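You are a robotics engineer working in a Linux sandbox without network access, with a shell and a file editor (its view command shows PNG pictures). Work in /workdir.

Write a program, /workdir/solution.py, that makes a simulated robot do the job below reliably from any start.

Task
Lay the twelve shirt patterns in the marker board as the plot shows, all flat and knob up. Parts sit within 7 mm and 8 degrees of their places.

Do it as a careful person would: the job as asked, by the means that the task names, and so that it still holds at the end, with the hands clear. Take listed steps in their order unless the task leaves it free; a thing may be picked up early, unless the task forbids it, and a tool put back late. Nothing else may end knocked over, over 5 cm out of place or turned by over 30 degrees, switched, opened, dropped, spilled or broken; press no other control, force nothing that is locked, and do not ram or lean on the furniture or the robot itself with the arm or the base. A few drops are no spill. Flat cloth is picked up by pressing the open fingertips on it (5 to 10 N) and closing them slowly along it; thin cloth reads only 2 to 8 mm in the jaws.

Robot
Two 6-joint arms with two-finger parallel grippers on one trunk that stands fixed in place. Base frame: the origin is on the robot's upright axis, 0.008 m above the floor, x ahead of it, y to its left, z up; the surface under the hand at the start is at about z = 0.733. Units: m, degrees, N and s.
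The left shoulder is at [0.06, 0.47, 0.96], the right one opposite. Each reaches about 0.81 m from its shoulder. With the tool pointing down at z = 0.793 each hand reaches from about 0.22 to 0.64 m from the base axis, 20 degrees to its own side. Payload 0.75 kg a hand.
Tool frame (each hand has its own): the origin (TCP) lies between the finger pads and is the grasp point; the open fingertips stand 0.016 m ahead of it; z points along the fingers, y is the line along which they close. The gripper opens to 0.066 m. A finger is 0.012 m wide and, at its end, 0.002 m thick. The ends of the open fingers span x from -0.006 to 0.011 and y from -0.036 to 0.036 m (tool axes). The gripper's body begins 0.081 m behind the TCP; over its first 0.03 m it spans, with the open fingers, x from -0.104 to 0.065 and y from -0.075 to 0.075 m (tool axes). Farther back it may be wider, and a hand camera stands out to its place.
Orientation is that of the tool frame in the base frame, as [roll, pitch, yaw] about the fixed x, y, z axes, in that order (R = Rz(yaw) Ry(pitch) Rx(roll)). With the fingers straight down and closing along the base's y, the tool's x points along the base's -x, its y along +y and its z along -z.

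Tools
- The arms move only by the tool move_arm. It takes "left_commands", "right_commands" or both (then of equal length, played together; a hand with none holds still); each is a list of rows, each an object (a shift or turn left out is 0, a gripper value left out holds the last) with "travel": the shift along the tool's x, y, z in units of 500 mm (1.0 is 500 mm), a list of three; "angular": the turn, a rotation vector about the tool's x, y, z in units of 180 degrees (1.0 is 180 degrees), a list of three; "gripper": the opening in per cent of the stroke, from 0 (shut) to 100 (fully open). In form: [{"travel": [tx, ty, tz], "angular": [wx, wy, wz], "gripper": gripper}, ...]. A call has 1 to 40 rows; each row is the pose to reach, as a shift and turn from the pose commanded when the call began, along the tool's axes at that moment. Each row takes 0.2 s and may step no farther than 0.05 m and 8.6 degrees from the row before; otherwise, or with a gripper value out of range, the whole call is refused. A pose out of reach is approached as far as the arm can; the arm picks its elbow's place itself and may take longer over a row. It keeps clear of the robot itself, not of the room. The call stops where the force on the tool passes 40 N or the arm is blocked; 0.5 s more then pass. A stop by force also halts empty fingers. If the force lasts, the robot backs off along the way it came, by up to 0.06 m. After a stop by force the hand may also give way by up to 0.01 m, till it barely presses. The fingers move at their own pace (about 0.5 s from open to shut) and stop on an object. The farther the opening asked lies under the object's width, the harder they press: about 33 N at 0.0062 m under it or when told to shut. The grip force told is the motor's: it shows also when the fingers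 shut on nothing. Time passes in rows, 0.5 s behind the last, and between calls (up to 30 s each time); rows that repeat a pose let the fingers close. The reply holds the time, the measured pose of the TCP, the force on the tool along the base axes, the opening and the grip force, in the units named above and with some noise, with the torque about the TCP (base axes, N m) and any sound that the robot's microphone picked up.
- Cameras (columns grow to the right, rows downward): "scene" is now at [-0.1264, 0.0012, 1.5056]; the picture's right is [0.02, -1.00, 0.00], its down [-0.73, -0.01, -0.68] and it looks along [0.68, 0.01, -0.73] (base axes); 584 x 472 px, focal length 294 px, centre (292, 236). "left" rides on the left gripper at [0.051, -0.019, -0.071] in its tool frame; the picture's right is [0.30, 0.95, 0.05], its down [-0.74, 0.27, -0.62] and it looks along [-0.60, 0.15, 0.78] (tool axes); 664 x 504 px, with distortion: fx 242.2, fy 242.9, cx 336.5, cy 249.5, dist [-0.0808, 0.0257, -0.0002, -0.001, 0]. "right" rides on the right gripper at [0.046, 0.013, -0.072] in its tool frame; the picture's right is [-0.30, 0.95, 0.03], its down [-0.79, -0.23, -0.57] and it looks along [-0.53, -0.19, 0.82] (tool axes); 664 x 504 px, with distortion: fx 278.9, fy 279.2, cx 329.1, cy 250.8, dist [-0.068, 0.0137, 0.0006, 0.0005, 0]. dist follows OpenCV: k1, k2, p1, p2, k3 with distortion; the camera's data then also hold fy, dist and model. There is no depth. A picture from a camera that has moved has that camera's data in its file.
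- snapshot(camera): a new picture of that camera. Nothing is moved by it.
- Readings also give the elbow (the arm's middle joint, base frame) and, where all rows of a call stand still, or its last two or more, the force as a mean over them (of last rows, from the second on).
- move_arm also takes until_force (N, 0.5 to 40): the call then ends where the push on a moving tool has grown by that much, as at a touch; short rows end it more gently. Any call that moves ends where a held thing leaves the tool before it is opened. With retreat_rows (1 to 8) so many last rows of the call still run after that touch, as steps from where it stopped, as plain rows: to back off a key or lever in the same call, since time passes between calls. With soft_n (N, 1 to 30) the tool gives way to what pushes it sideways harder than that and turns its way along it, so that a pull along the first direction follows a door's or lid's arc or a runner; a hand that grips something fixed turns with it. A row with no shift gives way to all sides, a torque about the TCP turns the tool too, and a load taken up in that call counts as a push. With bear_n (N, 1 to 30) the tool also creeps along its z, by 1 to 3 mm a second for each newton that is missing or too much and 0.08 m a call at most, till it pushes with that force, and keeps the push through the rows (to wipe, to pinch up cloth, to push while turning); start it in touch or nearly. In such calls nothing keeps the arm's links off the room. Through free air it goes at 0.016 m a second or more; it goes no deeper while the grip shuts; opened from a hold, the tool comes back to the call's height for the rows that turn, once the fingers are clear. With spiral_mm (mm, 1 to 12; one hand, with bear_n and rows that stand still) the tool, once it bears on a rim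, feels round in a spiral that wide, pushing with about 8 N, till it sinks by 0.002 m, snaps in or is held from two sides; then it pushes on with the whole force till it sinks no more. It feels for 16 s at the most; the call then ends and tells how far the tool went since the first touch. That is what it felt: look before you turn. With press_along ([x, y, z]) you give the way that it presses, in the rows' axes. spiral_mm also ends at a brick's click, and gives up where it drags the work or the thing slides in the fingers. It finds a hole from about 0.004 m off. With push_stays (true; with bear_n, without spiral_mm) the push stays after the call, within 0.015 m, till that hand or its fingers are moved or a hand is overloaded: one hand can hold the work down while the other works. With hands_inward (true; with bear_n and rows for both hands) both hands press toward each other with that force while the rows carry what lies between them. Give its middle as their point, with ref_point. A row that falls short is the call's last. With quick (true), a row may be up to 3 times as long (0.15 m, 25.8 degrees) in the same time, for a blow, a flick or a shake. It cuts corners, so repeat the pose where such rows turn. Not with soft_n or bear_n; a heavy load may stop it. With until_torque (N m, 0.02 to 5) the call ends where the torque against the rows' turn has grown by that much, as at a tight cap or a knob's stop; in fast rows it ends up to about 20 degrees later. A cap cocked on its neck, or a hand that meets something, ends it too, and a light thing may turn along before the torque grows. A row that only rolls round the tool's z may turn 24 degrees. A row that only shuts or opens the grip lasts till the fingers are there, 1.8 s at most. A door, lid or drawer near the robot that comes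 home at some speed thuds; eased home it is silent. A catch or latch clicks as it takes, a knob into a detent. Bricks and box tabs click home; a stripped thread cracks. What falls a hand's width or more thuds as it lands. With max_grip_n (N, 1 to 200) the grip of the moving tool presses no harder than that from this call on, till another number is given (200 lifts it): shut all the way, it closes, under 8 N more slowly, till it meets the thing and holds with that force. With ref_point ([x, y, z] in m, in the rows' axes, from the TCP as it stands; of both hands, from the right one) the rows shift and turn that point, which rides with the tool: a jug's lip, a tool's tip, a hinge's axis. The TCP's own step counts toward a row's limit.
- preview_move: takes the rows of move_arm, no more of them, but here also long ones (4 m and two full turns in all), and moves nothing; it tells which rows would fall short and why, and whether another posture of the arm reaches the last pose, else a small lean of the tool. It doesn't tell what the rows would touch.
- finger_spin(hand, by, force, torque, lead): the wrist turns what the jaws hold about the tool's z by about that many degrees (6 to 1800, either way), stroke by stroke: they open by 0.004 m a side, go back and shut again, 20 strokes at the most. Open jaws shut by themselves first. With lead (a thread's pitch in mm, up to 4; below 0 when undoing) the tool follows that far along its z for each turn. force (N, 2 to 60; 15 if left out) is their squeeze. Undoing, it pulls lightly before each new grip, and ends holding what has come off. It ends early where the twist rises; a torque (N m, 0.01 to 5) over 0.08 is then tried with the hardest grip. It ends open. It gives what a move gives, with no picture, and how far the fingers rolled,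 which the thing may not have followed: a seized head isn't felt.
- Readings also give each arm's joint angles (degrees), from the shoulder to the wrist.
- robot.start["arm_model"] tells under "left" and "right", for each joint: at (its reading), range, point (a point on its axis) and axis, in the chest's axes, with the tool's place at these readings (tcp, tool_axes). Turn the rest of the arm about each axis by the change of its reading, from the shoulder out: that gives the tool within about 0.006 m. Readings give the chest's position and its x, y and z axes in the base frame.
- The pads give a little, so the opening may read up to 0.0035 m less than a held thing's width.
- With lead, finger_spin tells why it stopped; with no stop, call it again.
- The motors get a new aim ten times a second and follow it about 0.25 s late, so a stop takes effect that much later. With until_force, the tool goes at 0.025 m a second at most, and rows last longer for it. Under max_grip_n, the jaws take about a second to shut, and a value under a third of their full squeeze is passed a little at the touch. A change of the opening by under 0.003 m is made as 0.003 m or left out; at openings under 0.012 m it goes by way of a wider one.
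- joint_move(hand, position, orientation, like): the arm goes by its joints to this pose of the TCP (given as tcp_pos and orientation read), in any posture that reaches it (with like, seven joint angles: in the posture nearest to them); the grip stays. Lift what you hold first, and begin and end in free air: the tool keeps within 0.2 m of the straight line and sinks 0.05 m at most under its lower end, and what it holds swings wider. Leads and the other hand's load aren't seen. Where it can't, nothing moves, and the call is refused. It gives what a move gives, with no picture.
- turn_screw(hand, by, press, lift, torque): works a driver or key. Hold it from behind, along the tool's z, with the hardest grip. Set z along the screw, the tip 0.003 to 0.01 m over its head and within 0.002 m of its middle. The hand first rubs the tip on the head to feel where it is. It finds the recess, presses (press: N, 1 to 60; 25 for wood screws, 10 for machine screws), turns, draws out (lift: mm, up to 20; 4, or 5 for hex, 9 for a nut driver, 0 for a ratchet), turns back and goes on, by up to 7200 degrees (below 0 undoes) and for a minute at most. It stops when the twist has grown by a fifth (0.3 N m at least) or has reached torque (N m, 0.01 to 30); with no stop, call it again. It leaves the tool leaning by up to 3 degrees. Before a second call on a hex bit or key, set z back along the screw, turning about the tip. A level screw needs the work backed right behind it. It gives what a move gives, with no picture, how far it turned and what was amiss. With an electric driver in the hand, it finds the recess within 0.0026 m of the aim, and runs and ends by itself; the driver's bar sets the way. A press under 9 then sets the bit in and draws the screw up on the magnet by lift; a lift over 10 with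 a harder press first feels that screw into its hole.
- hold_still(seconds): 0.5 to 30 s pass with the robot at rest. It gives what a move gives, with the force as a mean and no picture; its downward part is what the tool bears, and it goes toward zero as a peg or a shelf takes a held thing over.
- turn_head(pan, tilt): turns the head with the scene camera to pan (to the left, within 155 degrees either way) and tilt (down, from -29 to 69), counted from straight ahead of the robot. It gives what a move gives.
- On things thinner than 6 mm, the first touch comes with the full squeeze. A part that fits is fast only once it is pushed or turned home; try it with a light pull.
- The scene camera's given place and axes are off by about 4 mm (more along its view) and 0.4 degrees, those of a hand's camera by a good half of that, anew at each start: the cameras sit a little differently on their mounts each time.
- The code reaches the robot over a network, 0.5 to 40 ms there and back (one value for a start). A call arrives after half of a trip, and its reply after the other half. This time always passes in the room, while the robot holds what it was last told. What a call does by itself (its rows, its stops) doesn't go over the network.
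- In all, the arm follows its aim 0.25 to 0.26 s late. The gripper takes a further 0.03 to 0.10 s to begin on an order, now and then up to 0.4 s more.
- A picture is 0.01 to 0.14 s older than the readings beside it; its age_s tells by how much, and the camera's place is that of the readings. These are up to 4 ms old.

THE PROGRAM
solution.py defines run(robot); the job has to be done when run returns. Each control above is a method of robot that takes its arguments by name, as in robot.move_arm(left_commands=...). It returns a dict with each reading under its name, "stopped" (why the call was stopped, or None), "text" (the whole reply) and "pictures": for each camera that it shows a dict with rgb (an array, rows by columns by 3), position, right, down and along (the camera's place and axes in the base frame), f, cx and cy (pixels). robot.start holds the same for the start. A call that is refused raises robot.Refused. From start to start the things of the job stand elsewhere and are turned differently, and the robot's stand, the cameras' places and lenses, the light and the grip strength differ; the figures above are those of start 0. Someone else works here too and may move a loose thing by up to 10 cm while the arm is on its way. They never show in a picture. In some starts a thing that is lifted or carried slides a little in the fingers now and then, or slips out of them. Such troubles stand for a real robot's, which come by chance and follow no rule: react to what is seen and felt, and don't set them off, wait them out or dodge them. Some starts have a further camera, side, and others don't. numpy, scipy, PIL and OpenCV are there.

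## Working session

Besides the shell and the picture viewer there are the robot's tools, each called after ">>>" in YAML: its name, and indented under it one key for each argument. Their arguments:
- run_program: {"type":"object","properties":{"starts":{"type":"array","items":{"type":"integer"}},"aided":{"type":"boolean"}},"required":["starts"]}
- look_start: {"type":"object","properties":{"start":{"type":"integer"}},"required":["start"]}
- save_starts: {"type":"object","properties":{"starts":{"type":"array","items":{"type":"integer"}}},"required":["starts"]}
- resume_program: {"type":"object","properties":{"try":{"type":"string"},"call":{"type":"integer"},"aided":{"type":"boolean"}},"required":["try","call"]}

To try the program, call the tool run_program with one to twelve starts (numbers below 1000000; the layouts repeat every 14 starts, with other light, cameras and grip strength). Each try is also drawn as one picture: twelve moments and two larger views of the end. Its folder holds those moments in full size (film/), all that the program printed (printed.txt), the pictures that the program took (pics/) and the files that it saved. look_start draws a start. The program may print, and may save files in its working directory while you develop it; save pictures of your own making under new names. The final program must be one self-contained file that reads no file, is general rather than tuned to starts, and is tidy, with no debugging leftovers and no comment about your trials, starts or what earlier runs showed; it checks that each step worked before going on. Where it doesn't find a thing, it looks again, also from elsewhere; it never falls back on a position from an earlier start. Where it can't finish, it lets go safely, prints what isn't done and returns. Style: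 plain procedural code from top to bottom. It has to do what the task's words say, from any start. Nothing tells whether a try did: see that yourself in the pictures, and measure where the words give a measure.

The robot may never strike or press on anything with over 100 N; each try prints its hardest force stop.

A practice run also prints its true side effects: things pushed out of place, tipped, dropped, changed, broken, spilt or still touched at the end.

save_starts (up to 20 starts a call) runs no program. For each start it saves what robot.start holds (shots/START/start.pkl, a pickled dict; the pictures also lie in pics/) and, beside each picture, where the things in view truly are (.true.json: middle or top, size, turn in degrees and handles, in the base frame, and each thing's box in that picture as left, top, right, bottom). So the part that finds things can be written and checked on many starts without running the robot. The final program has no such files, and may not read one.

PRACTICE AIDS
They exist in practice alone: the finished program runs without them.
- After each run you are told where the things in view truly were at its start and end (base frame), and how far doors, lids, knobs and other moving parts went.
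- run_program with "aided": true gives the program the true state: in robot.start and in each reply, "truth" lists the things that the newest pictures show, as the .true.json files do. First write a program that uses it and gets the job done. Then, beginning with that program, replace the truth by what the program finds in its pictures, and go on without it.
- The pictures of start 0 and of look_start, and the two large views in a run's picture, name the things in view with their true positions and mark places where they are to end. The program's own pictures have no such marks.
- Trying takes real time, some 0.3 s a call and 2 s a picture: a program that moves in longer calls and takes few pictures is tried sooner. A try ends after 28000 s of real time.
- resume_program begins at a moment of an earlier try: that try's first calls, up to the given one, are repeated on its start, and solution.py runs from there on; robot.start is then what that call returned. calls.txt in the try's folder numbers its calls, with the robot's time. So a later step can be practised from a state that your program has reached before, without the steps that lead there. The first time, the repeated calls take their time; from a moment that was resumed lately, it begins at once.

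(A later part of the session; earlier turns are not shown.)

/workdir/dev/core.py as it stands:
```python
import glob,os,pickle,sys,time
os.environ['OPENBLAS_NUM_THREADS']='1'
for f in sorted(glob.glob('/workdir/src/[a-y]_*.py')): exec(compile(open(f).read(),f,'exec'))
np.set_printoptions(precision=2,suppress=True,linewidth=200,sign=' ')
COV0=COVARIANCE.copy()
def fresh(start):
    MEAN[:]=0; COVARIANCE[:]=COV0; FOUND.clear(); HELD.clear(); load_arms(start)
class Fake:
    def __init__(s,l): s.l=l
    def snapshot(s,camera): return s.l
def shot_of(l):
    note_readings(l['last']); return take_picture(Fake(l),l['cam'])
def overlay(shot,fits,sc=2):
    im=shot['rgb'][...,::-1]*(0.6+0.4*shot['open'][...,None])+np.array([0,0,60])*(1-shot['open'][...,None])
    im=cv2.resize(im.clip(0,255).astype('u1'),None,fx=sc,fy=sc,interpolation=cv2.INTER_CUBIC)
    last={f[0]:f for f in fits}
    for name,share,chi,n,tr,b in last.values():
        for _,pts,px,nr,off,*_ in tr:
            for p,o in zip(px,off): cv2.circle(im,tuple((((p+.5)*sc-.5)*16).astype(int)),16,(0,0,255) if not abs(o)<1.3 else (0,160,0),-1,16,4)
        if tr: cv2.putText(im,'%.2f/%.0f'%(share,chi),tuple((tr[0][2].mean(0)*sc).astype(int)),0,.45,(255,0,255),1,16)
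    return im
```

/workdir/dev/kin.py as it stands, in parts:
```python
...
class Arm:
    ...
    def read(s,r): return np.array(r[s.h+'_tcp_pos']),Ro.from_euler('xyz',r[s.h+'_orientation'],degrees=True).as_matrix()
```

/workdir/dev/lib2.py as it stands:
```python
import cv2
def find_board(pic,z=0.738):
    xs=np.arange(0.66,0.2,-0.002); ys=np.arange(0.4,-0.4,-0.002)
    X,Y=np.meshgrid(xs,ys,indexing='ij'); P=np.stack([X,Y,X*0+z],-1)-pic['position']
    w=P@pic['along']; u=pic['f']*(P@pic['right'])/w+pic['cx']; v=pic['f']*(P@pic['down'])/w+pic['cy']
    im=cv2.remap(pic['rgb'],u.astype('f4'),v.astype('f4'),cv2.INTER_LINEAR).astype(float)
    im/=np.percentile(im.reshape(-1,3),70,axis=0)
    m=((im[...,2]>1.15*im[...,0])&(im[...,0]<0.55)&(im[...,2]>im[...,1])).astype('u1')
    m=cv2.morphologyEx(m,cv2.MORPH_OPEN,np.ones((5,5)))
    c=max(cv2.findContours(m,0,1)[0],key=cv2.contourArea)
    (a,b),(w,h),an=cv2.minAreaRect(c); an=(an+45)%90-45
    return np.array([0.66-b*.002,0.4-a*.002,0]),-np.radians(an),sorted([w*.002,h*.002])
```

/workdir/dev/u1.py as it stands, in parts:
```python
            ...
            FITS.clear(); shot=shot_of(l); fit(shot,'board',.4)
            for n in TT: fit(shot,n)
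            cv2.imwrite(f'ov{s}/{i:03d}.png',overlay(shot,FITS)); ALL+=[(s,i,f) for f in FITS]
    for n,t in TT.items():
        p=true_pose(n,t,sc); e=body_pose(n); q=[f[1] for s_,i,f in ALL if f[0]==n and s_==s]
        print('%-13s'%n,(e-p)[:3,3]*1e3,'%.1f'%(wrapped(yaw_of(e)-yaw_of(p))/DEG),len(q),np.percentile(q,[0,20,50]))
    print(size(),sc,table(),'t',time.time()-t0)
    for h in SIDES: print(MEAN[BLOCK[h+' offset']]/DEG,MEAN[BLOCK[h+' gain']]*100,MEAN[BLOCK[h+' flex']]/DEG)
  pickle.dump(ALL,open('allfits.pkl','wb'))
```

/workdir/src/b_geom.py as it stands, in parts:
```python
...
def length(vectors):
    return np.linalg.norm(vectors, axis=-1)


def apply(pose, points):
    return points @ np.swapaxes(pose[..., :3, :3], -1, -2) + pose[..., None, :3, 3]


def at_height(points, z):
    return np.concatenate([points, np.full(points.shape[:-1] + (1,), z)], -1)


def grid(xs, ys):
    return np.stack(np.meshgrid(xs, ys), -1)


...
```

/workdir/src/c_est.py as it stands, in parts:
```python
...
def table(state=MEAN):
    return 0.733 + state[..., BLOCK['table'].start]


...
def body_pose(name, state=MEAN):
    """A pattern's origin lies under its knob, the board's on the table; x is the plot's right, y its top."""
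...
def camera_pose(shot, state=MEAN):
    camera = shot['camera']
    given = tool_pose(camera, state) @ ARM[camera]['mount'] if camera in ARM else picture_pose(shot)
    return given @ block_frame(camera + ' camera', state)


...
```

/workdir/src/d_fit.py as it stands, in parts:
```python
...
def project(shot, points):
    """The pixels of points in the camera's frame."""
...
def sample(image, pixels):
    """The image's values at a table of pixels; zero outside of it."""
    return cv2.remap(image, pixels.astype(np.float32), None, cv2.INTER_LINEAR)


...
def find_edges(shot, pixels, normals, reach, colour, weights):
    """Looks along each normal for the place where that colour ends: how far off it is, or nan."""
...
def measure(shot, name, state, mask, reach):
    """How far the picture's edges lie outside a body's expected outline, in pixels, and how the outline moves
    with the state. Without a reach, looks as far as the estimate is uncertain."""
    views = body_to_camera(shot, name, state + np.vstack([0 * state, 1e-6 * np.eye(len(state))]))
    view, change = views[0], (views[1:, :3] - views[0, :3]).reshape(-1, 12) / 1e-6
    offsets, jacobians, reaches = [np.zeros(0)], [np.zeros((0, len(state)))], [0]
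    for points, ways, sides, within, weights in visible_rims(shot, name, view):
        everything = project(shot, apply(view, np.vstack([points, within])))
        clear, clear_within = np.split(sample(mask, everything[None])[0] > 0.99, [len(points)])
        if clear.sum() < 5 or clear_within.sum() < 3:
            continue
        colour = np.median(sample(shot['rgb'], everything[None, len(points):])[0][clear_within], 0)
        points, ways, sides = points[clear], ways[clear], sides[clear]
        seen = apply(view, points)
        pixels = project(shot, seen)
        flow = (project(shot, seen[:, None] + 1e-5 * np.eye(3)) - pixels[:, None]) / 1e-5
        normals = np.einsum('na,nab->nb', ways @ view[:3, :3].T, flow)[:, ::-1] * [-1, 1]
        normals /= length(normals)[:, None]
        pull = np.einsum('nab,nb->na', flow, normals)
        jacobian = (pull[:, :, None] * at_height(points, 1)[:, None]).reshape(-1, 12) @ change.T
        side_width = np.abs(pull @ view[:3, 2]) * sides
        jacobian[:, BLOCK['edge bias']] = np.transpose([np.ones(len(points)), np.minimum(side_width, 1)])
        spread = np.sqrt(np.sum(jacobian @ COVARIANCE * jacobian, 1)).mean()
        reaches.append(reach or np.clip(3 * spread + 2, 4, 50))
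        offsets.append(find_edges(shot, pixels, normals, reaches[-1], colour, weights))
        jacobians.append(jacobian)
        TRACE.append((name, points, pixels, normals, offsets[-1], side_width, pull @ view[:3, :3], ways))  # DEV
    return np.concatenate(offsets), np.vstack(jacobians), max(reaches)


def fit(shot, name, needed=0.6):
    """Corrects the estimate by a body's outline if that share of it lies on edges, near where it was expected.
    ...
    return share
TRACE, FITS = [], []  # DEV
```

View /workdir/dev/a.png

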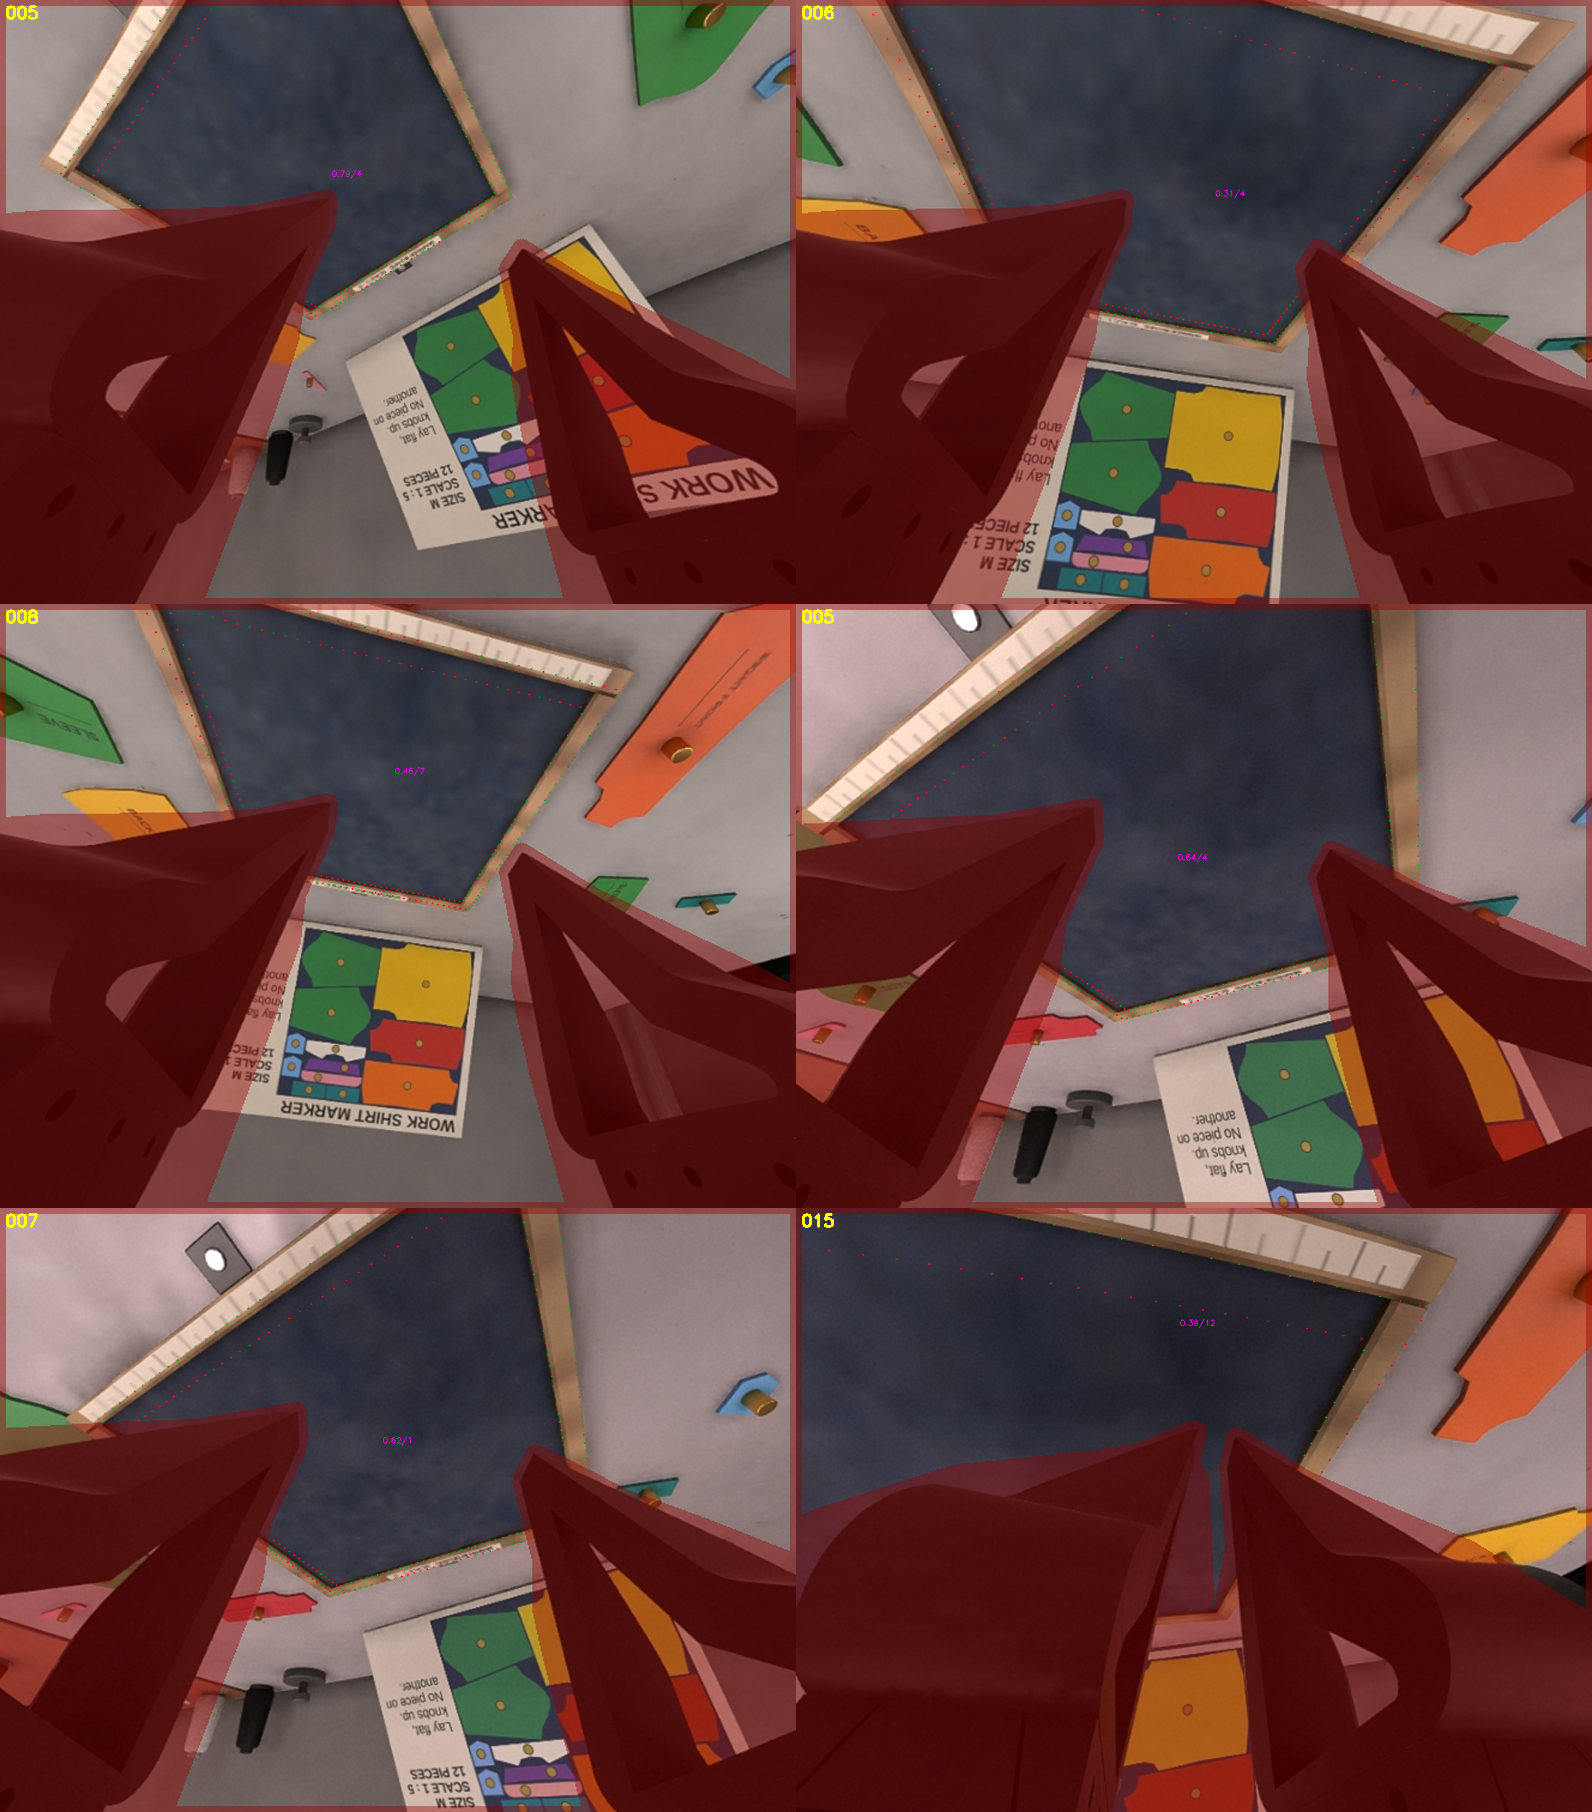

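```bash
cd /workdir/dev && python3 - <<'E'
import re
s=open('../src/d_fit.py').read()
s=s.replace("""        offsets.append(find_edges(""","""        if name == 'board' and len(offsets) > 1 and reaches[-1] > 5: reaches.pop(); continue  # DEV
        COL[name, weights] = colour  # DEV
        offsets.append(find_edges(""").replace("TRACE, FITS = [], []  # DEV","TRACE, FITS, COL = [], [], {}  # DEV")
open('../src/d_fit.py','w').write(s)
s=open('u1.py').read()
s=s.replace("""            for n in TT: fit(shot,n)
""","""            for n in TT: fit(shot,n)
            g=at_height(grid(np.arange(.22,.72,.01),np.arange(-.55,.55,.01)),table()); px=project(shot,apply(np.linalg.inv(camera_pose(shot)),g)); ok=(sample(shot['open'],px)>.99)&(length(g-body_pose('board')[:3,3])>.19)
            w=np.median(sample(shot['rgb'],px)[ok],0)
            for f in FITS:
                if f[1]>.8: CS+=[(s,l['cam'],k,c,w) for k,c in COL.items() if k[0]==f[0]]
""").replace("  ALL=[]\n","  ALL=[];CS=[]\n").replace("  pickle.dump(ALL","  pickle.dump(CS,open('cs.pkl','wb'));pickle.dump(ALL")
s=s.replace("    for h in SIDES: print(MEAN","    pickle.dump((MEAN,COVARIANCE),open(f'state{s}.pkl','wb'))\n    for h in SIDES: print(MEAN")
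open('u1.py','w').write(s)
E
python3 u1.py 0 2 5 11 | grep -v "^back\|^left f\|^sleeve 2\|^pocket 2\|^cuff 2\|^collar  "; cat > u4.py <<'E'
from core import *
CS=pickle.load(open('cs.pkl','rb'))
for k in sorted({(c[0],c[1]) for c in CS}):
    W=np.array([c[4] for c in CS if c[:2]==k]); print(k,np.percentile(W[:,1],[0,50,100]),np.percentile(W[:,0]/W[:,1],[0,100]),np.percentile(W[:,2]/W[:,1],[0,100]))
key=lambda c:(KIND.get(c[2][0],c[2][0]),c[2][1])
for k in sorted({key(c) for c in CS}):
    C=np.array([c[3]/c[4] for c in CS if key(c)==k],'f4'); H=cv2.cvtColor(C[None],cv2.COLOR_RGB2HSV)[0]; m=H[0,0]; H[:,0]=(H[:,0]-m+180)%360-180+m
    print('%-32s'%str(k),len(C),np.median(C,0),*np.percentile(H,[0,50,100],axis=0).T)
E
python3 u4.py
```

```text
0 scene 0.8591549295774648 0.9458749271916236 0.94 0.7248510835572066 [0.733, 0.751]
fingers 0.8615384615384616 [-2.54  1.02  4.56  1.37 -0.65 -1.51]
0.78/1 0.85/0 0.86/0 0.80/0 0.91/0 0.86/0 0.85/0 0.87/1 0.83/1 0.83/0 - 0.92/0 - 0.85/1 0.79/1 - 
 [ 0.06  0.14  0.22 -0.13  0.19 -1.26] 0.939024685111096 0.7340286844588223
fingers 0.9153846153846154 [-1.42  1.82  0.8   1.02 -1.16  2.36]
0.88/9 0.93/2 0.85/1 0.91/0 0.83/1 0.91/0 0.91/1 1.00/1 0.97/2 0.87/1 0.97/1 0.92/1 0.92/2 
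 [-1.18 -0.49  0.57  4.52 -0.43 -5.81] 0.9371777869597894 0.73465800814779
right front   [ 0.56  3.89  2.12] 0.5 8 [ 0.81  0.96  1.  ]
sleeve 1      [-0.57  1.8   2.12] 0.5 10 [ 0.77  0.98  1.  ]
yoke          [ 0.55  2.82  2.12] -0.0 5 [ 0.98  0.98  0.98]
collar stand  [ 1.41  5.15  2.12] 0.2 9 [ 0.92  0.93  0.97]
cuff 1        [-2.16  1.7   2.12] 0.0 10 [ 0.82  0.85  0.91]
pocket 1      [-0.73  1.24  2.12] 0.4 9 [ 0.66  0.91  0.97]
0.9384352659364791 0.94 0.734124606708575 t 5.875851631164551
[-0.17  0.03  0.87 -0.1   0.24 -1.21] [-0.21 -0.19 -0.5  -0.02 -0.06 -0.04] [ 0.   -0.02 -0.05  0.01 -0.06  0.  ]
[-1.06  0.1   1.39  4.52 -0.31 -5.83] [-0.37 -0.14 -0.83  0.09 -0.57 -0.03] [ 0.   -0.09 -0.04  0.12 -0.02  0.  ]
2 scene 0.8866396761133604 0.9617112313471569 0.9333333333333335 0.7240405587983412 [0.736, 0.755]
fingers 0.9384615384615385 [ 0.7   1.28  4.91  2.17  0.67 -1.72]
0.94/2 0.95/2 0.86/1 0.99/0 0.92/0 0.91/1 0.90/0 0.85/1 0.90/0 1.00/1 - 1.00/0 - - 0.98/1 
 [-0.37  0.16  0.13  0.26 -1.98 -0.56] 0.931807673459564 0.736464444477153
fingers 0.9384615384615385 [-1.26  0.8   0.07  1.59 -1.24 -1.22]
0.87/6 0.91/6 0.93/1 0.80/2 0.91/2 0.91/1 0.95/5 0.92/1 0.88/1 0.93/1 0.97/2 - 0.93/6 - 0.81/1 0.68/0 
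 [ 1.07  0.53 -0.37 -4.39  0.74 -0.54] 0.9327649784304686 0.7359258374830021
right front   [ 2.37 -2.54 -0.27] -0.8 9 [ 0.95  0.98  1.  ]
sleeve 1      [ 3.98 -3.39 -0.27] -0.9 10 [ 0.93  1.    1.  ]
yoke          [ 4.2  -1.76 -0.27] -0.5 7 [ 0.96  0.97  0.99]
collar stand  [-0.66 -5.28 -0.27] -0.6 6 [ 0.95  0.96  1.  ]
cuff 1        [ 5.26 -1.64 -0.27] 0.0 5 [ 0.72  0.91  0.98]
pocket 1      [ 5.44 -0.89 -0.27] -0.9 7 [ 0.27  0.96  1.  ]
0.9357960111350642 0.9333333333333335 0.7357346630833654 t 5.823029041290283
[ 0.47 -0.04  0.67  0.29 -2.31 -0.23] [-0.04 -0.02 -0.01  0.18  0.32 -0.05] [ 0.    0.01 -0.11  0.18  0.06  0.  ]
[ 1.13  0.4  -0.04 -4.33  0.6  -0.62] [-0.41 -0.55 -0.06  0.06 -0.02 -0.16] [ 0.    0.04 -0.05  0.3  -0.26  0.  ]
5 scene 0.8626760563380281 0.9716333826770222 0.96 0.7268203881439061 [0.737, 0.756]
fingers 0.9076923076923077 [ 3.43  0.52  2.14  1.23  1.12  1.73]
0.94/2 0.92/0 0.91/1 0.92/0 0.91/0 0.92/0 - - - - - 0.81/0 
 [ 0.5   0.14  0.09 -2.89 -0.42  0.91] 0.9612558566826065 0.7360007267432823
fingers 0.9615384615384616 [-2.6   0.77  0.87  1.64 -1.79 -0.3 ]
0.92/3 0.88/1 0.86/1 0.82/4 0.87/1 0.90/2 0.93/1 0.86/1 0.80/2 0.86/1 - 0.99/0 1.00/1 0.85/0 - 0.98/1 
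 [ 0.65  0.18 -0.06 -1.84  1.6  -2.21] 0.9573362268929129 0.7376960320692981
right front   [-1.47 -0.15 -1.03] -0.2 6 [ 0.99  0.99  1.  ]
sleeve 1      [-2.54 -0.8  -1.03] 0.3 5 [ 0.99  1.    1.  ]
yoke          [-2.59 -1.45 -1.03] 0.4 8 [ 0.95  0.98  1.  ]
collar stand  [-2.66 -1.38 -1.03] -0.5 7 [ 0.98  0.99  1.  ]
cuff 1        [-0.76 -1.62 -1.03] -0.0 7 [ 0.88  0.9   0.99]
pocket 1      [-0.7  -1.   -1.03] -0.1 6 [ 0.95  0.96  0.99]
0.9637916645999092 0.96 0.7359667565088495 t 5.730611562728882
[ 1.21  0.03 -0.4  -2.9  -0.46  0.96] [ 0.03 -0.05  0.37  0.14  0.15 -0.04] [ 0.    0.02  0.04  0.1   0.02  0.  ]
[ 0.55  0.49 -0.69 -1.88  1.65 -2.26] [-0.3   0.03  0.14  0.16  0.09 -0.08] [ 0.   -0.01  0.01  0.27  0.15  0.  ]
11 scene 0.8421052631578947 1.0202513005935259 1.0 0.7249698476595184 [0.73, 0.75]
fingers 0.9384615384615385 [ 0.07  0.25 -1.22  1.84  0.97 -0.95]
0.84/2 0.93/2 0.90/4 0.83/4 0.94/0 0.96/2 0.90/9 0.87/2 0.81/1 0.93/2 - - - - 0.71/2 - 
 [ 0.31  0.11 -0.41 -1.91 -2.69 -2.02] 0.9980168629297511 0.7304460848667955
fingers 0.9615384615384616 [ 0.38  2.32  2.04  1.32 -0.86  1.76]
0.84/3 0.87/3 0.80/1 0.59/1 0.96/1 0.82/1 0.88/1 0.98/1 
 [-0.8   0.35 -0.51  0.24  1.21 -1.11] 0.9983370732855973 0.7304222863511572
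right front   [ 1.25 -1.81  0.05] -0.1 6 [ 0.98  0.99  1.  ]
sleeve 1      [-1.07 -2.17  0.05] -0.0 8 [ 0.98  1.    1.  ]
yoke          [ 0.93 -4.2   0.05] -0.4 8 [ 0.97  0.97  1.  ]
collar stand  [-2.35 -4.59  0.05] -0.3 7 [ 0.59  0.67  0.99]
cuff 1        [ 4.73 -4.62  0.05] -0.3 9 [ 0.83  0.93  0.98]
pocket 1      [ 7.35 -1.27  0.05] -0.6 9 [ 0.87  0.94  0.98]
0.9998952416868014 1.0 0.7300513121616559 t 5.709523916244507
[ 1.05 -0.48  1.08 -1.7  -3.16 -1.72] [ 0.14  0.43 -0.24 -0.19  0.16  0.03] [ 0.    0.01 -0.04  0.27  0.14  0.  ]
[-0.55  0.4  -0.19  0.32  1.14 -1.14] [-0.46 -0.04 -0.12  0.18  0.07 -0.07] [ 0.   -0.01 -0.02  0.03 -0.04  0.  ]
(0, 'left') [ 205.15  228.84  246.02] [ 1.02  1.08] [ 0.82  1.06]
(0, 'right') [ 169.89  200.74  210.88] [ 1.    1.01] [ 1.13  1.14]
(2, 'left') [ 115.88  139.41  146.21] [ 1.01  1.12] [ 0.9   0.98]
(2, 'right') [ 120.42  143.59  160.75] [ 0.98  1.01] [ 0.91  0.95]
(5, 'left') [ 106.   134.5  148.4] [ 1.14  1.41] [ 0.58  1.  ]
(5, 'right') [ 112.    138.92  151.85] [ 1.14  1.2 ] [ 1.04  1.05]
(11, 'left') [ 118.98  129.05  150.12] [ 1.03  1.23] [ 0.97  1.06]
(11, 'right') [ 127.63  142.09  152.65] [ 0.97  0.99] [ 0.99  1.01]
('back', (1, 1, 1))              37 [ 1.25  1.04  0.37] [ 38.37  46.38  59.22] [ 0.4   0.72  0.78] [ 1.    1.25  1.62]
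('board', (1, 1, 1))             18 [ 1.08  0.91  0.68] [ 23.93  40.51  87.83] [ 0.06  0.33  0.43] [ 0.94  1.08  1.33]
('board', (1.5, 0, 0))           18 [ 0.36  0.43  0.55] [ 214.2   219.57  224.58] [ 0.29  0.34  0.4 ] [ 0.48  0.55  0.66]
('collar', (1, 1, 1))            29 [ 0.65  0.51  0.91] [ 255.94  261.97  274.92] [ 0.32  0.4   0.46] [ 0.67  0.91  1.31]
('collar stand', (1, 1, 1))      26 [ 1.14  0.81  0.92] [ 329.37  339.01  355.58] [ 0.24  0.28  0.38] [ 0.91  1.14  1.37]
('cuff', (1, 1, 1))              59 [ 0.28  0.67  0.7 ] [ 175.09  181.28  211.17] [ 0.37  0.57  0.77] [ 0.52  0.7   0.9 ]
('left front', (1, 1, 1))        28 [ 1.08  0.43  0.51] [-14.44  -5.98   8.45] [ 0.49  0.58  0.7 ] [ 0.82  1.08  1.26]
('pocket', (1, 1, 1))            54 [ 0.57  0.85  1.12] [ 204.27  207.85  216.  ] [ 0.39  0.49  0.55] [ 0.86  1.12  1.71]
('right front', (1, 1, 1))       29 [ 1.24  0.67  0.43] [ 12.98  18.04  29.3 ] [ 0.56  0.65  0.78] [ 1.    1.24  1.71]
('sleeve', (1, 1, 1))            60 [ 0.48  0.84  0.51] [ 119.84  127.71  144.96] [ 0.31  0.42  0.52] [ 0.65  0.84  1.19]
('yoke', (1, 1, 1))              28 [ 1.27  1.29  1.26] [  37.51   65.55  161.13] [ 0.02  0.04  0.06] [ 0.97  1.29  1.55]
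```

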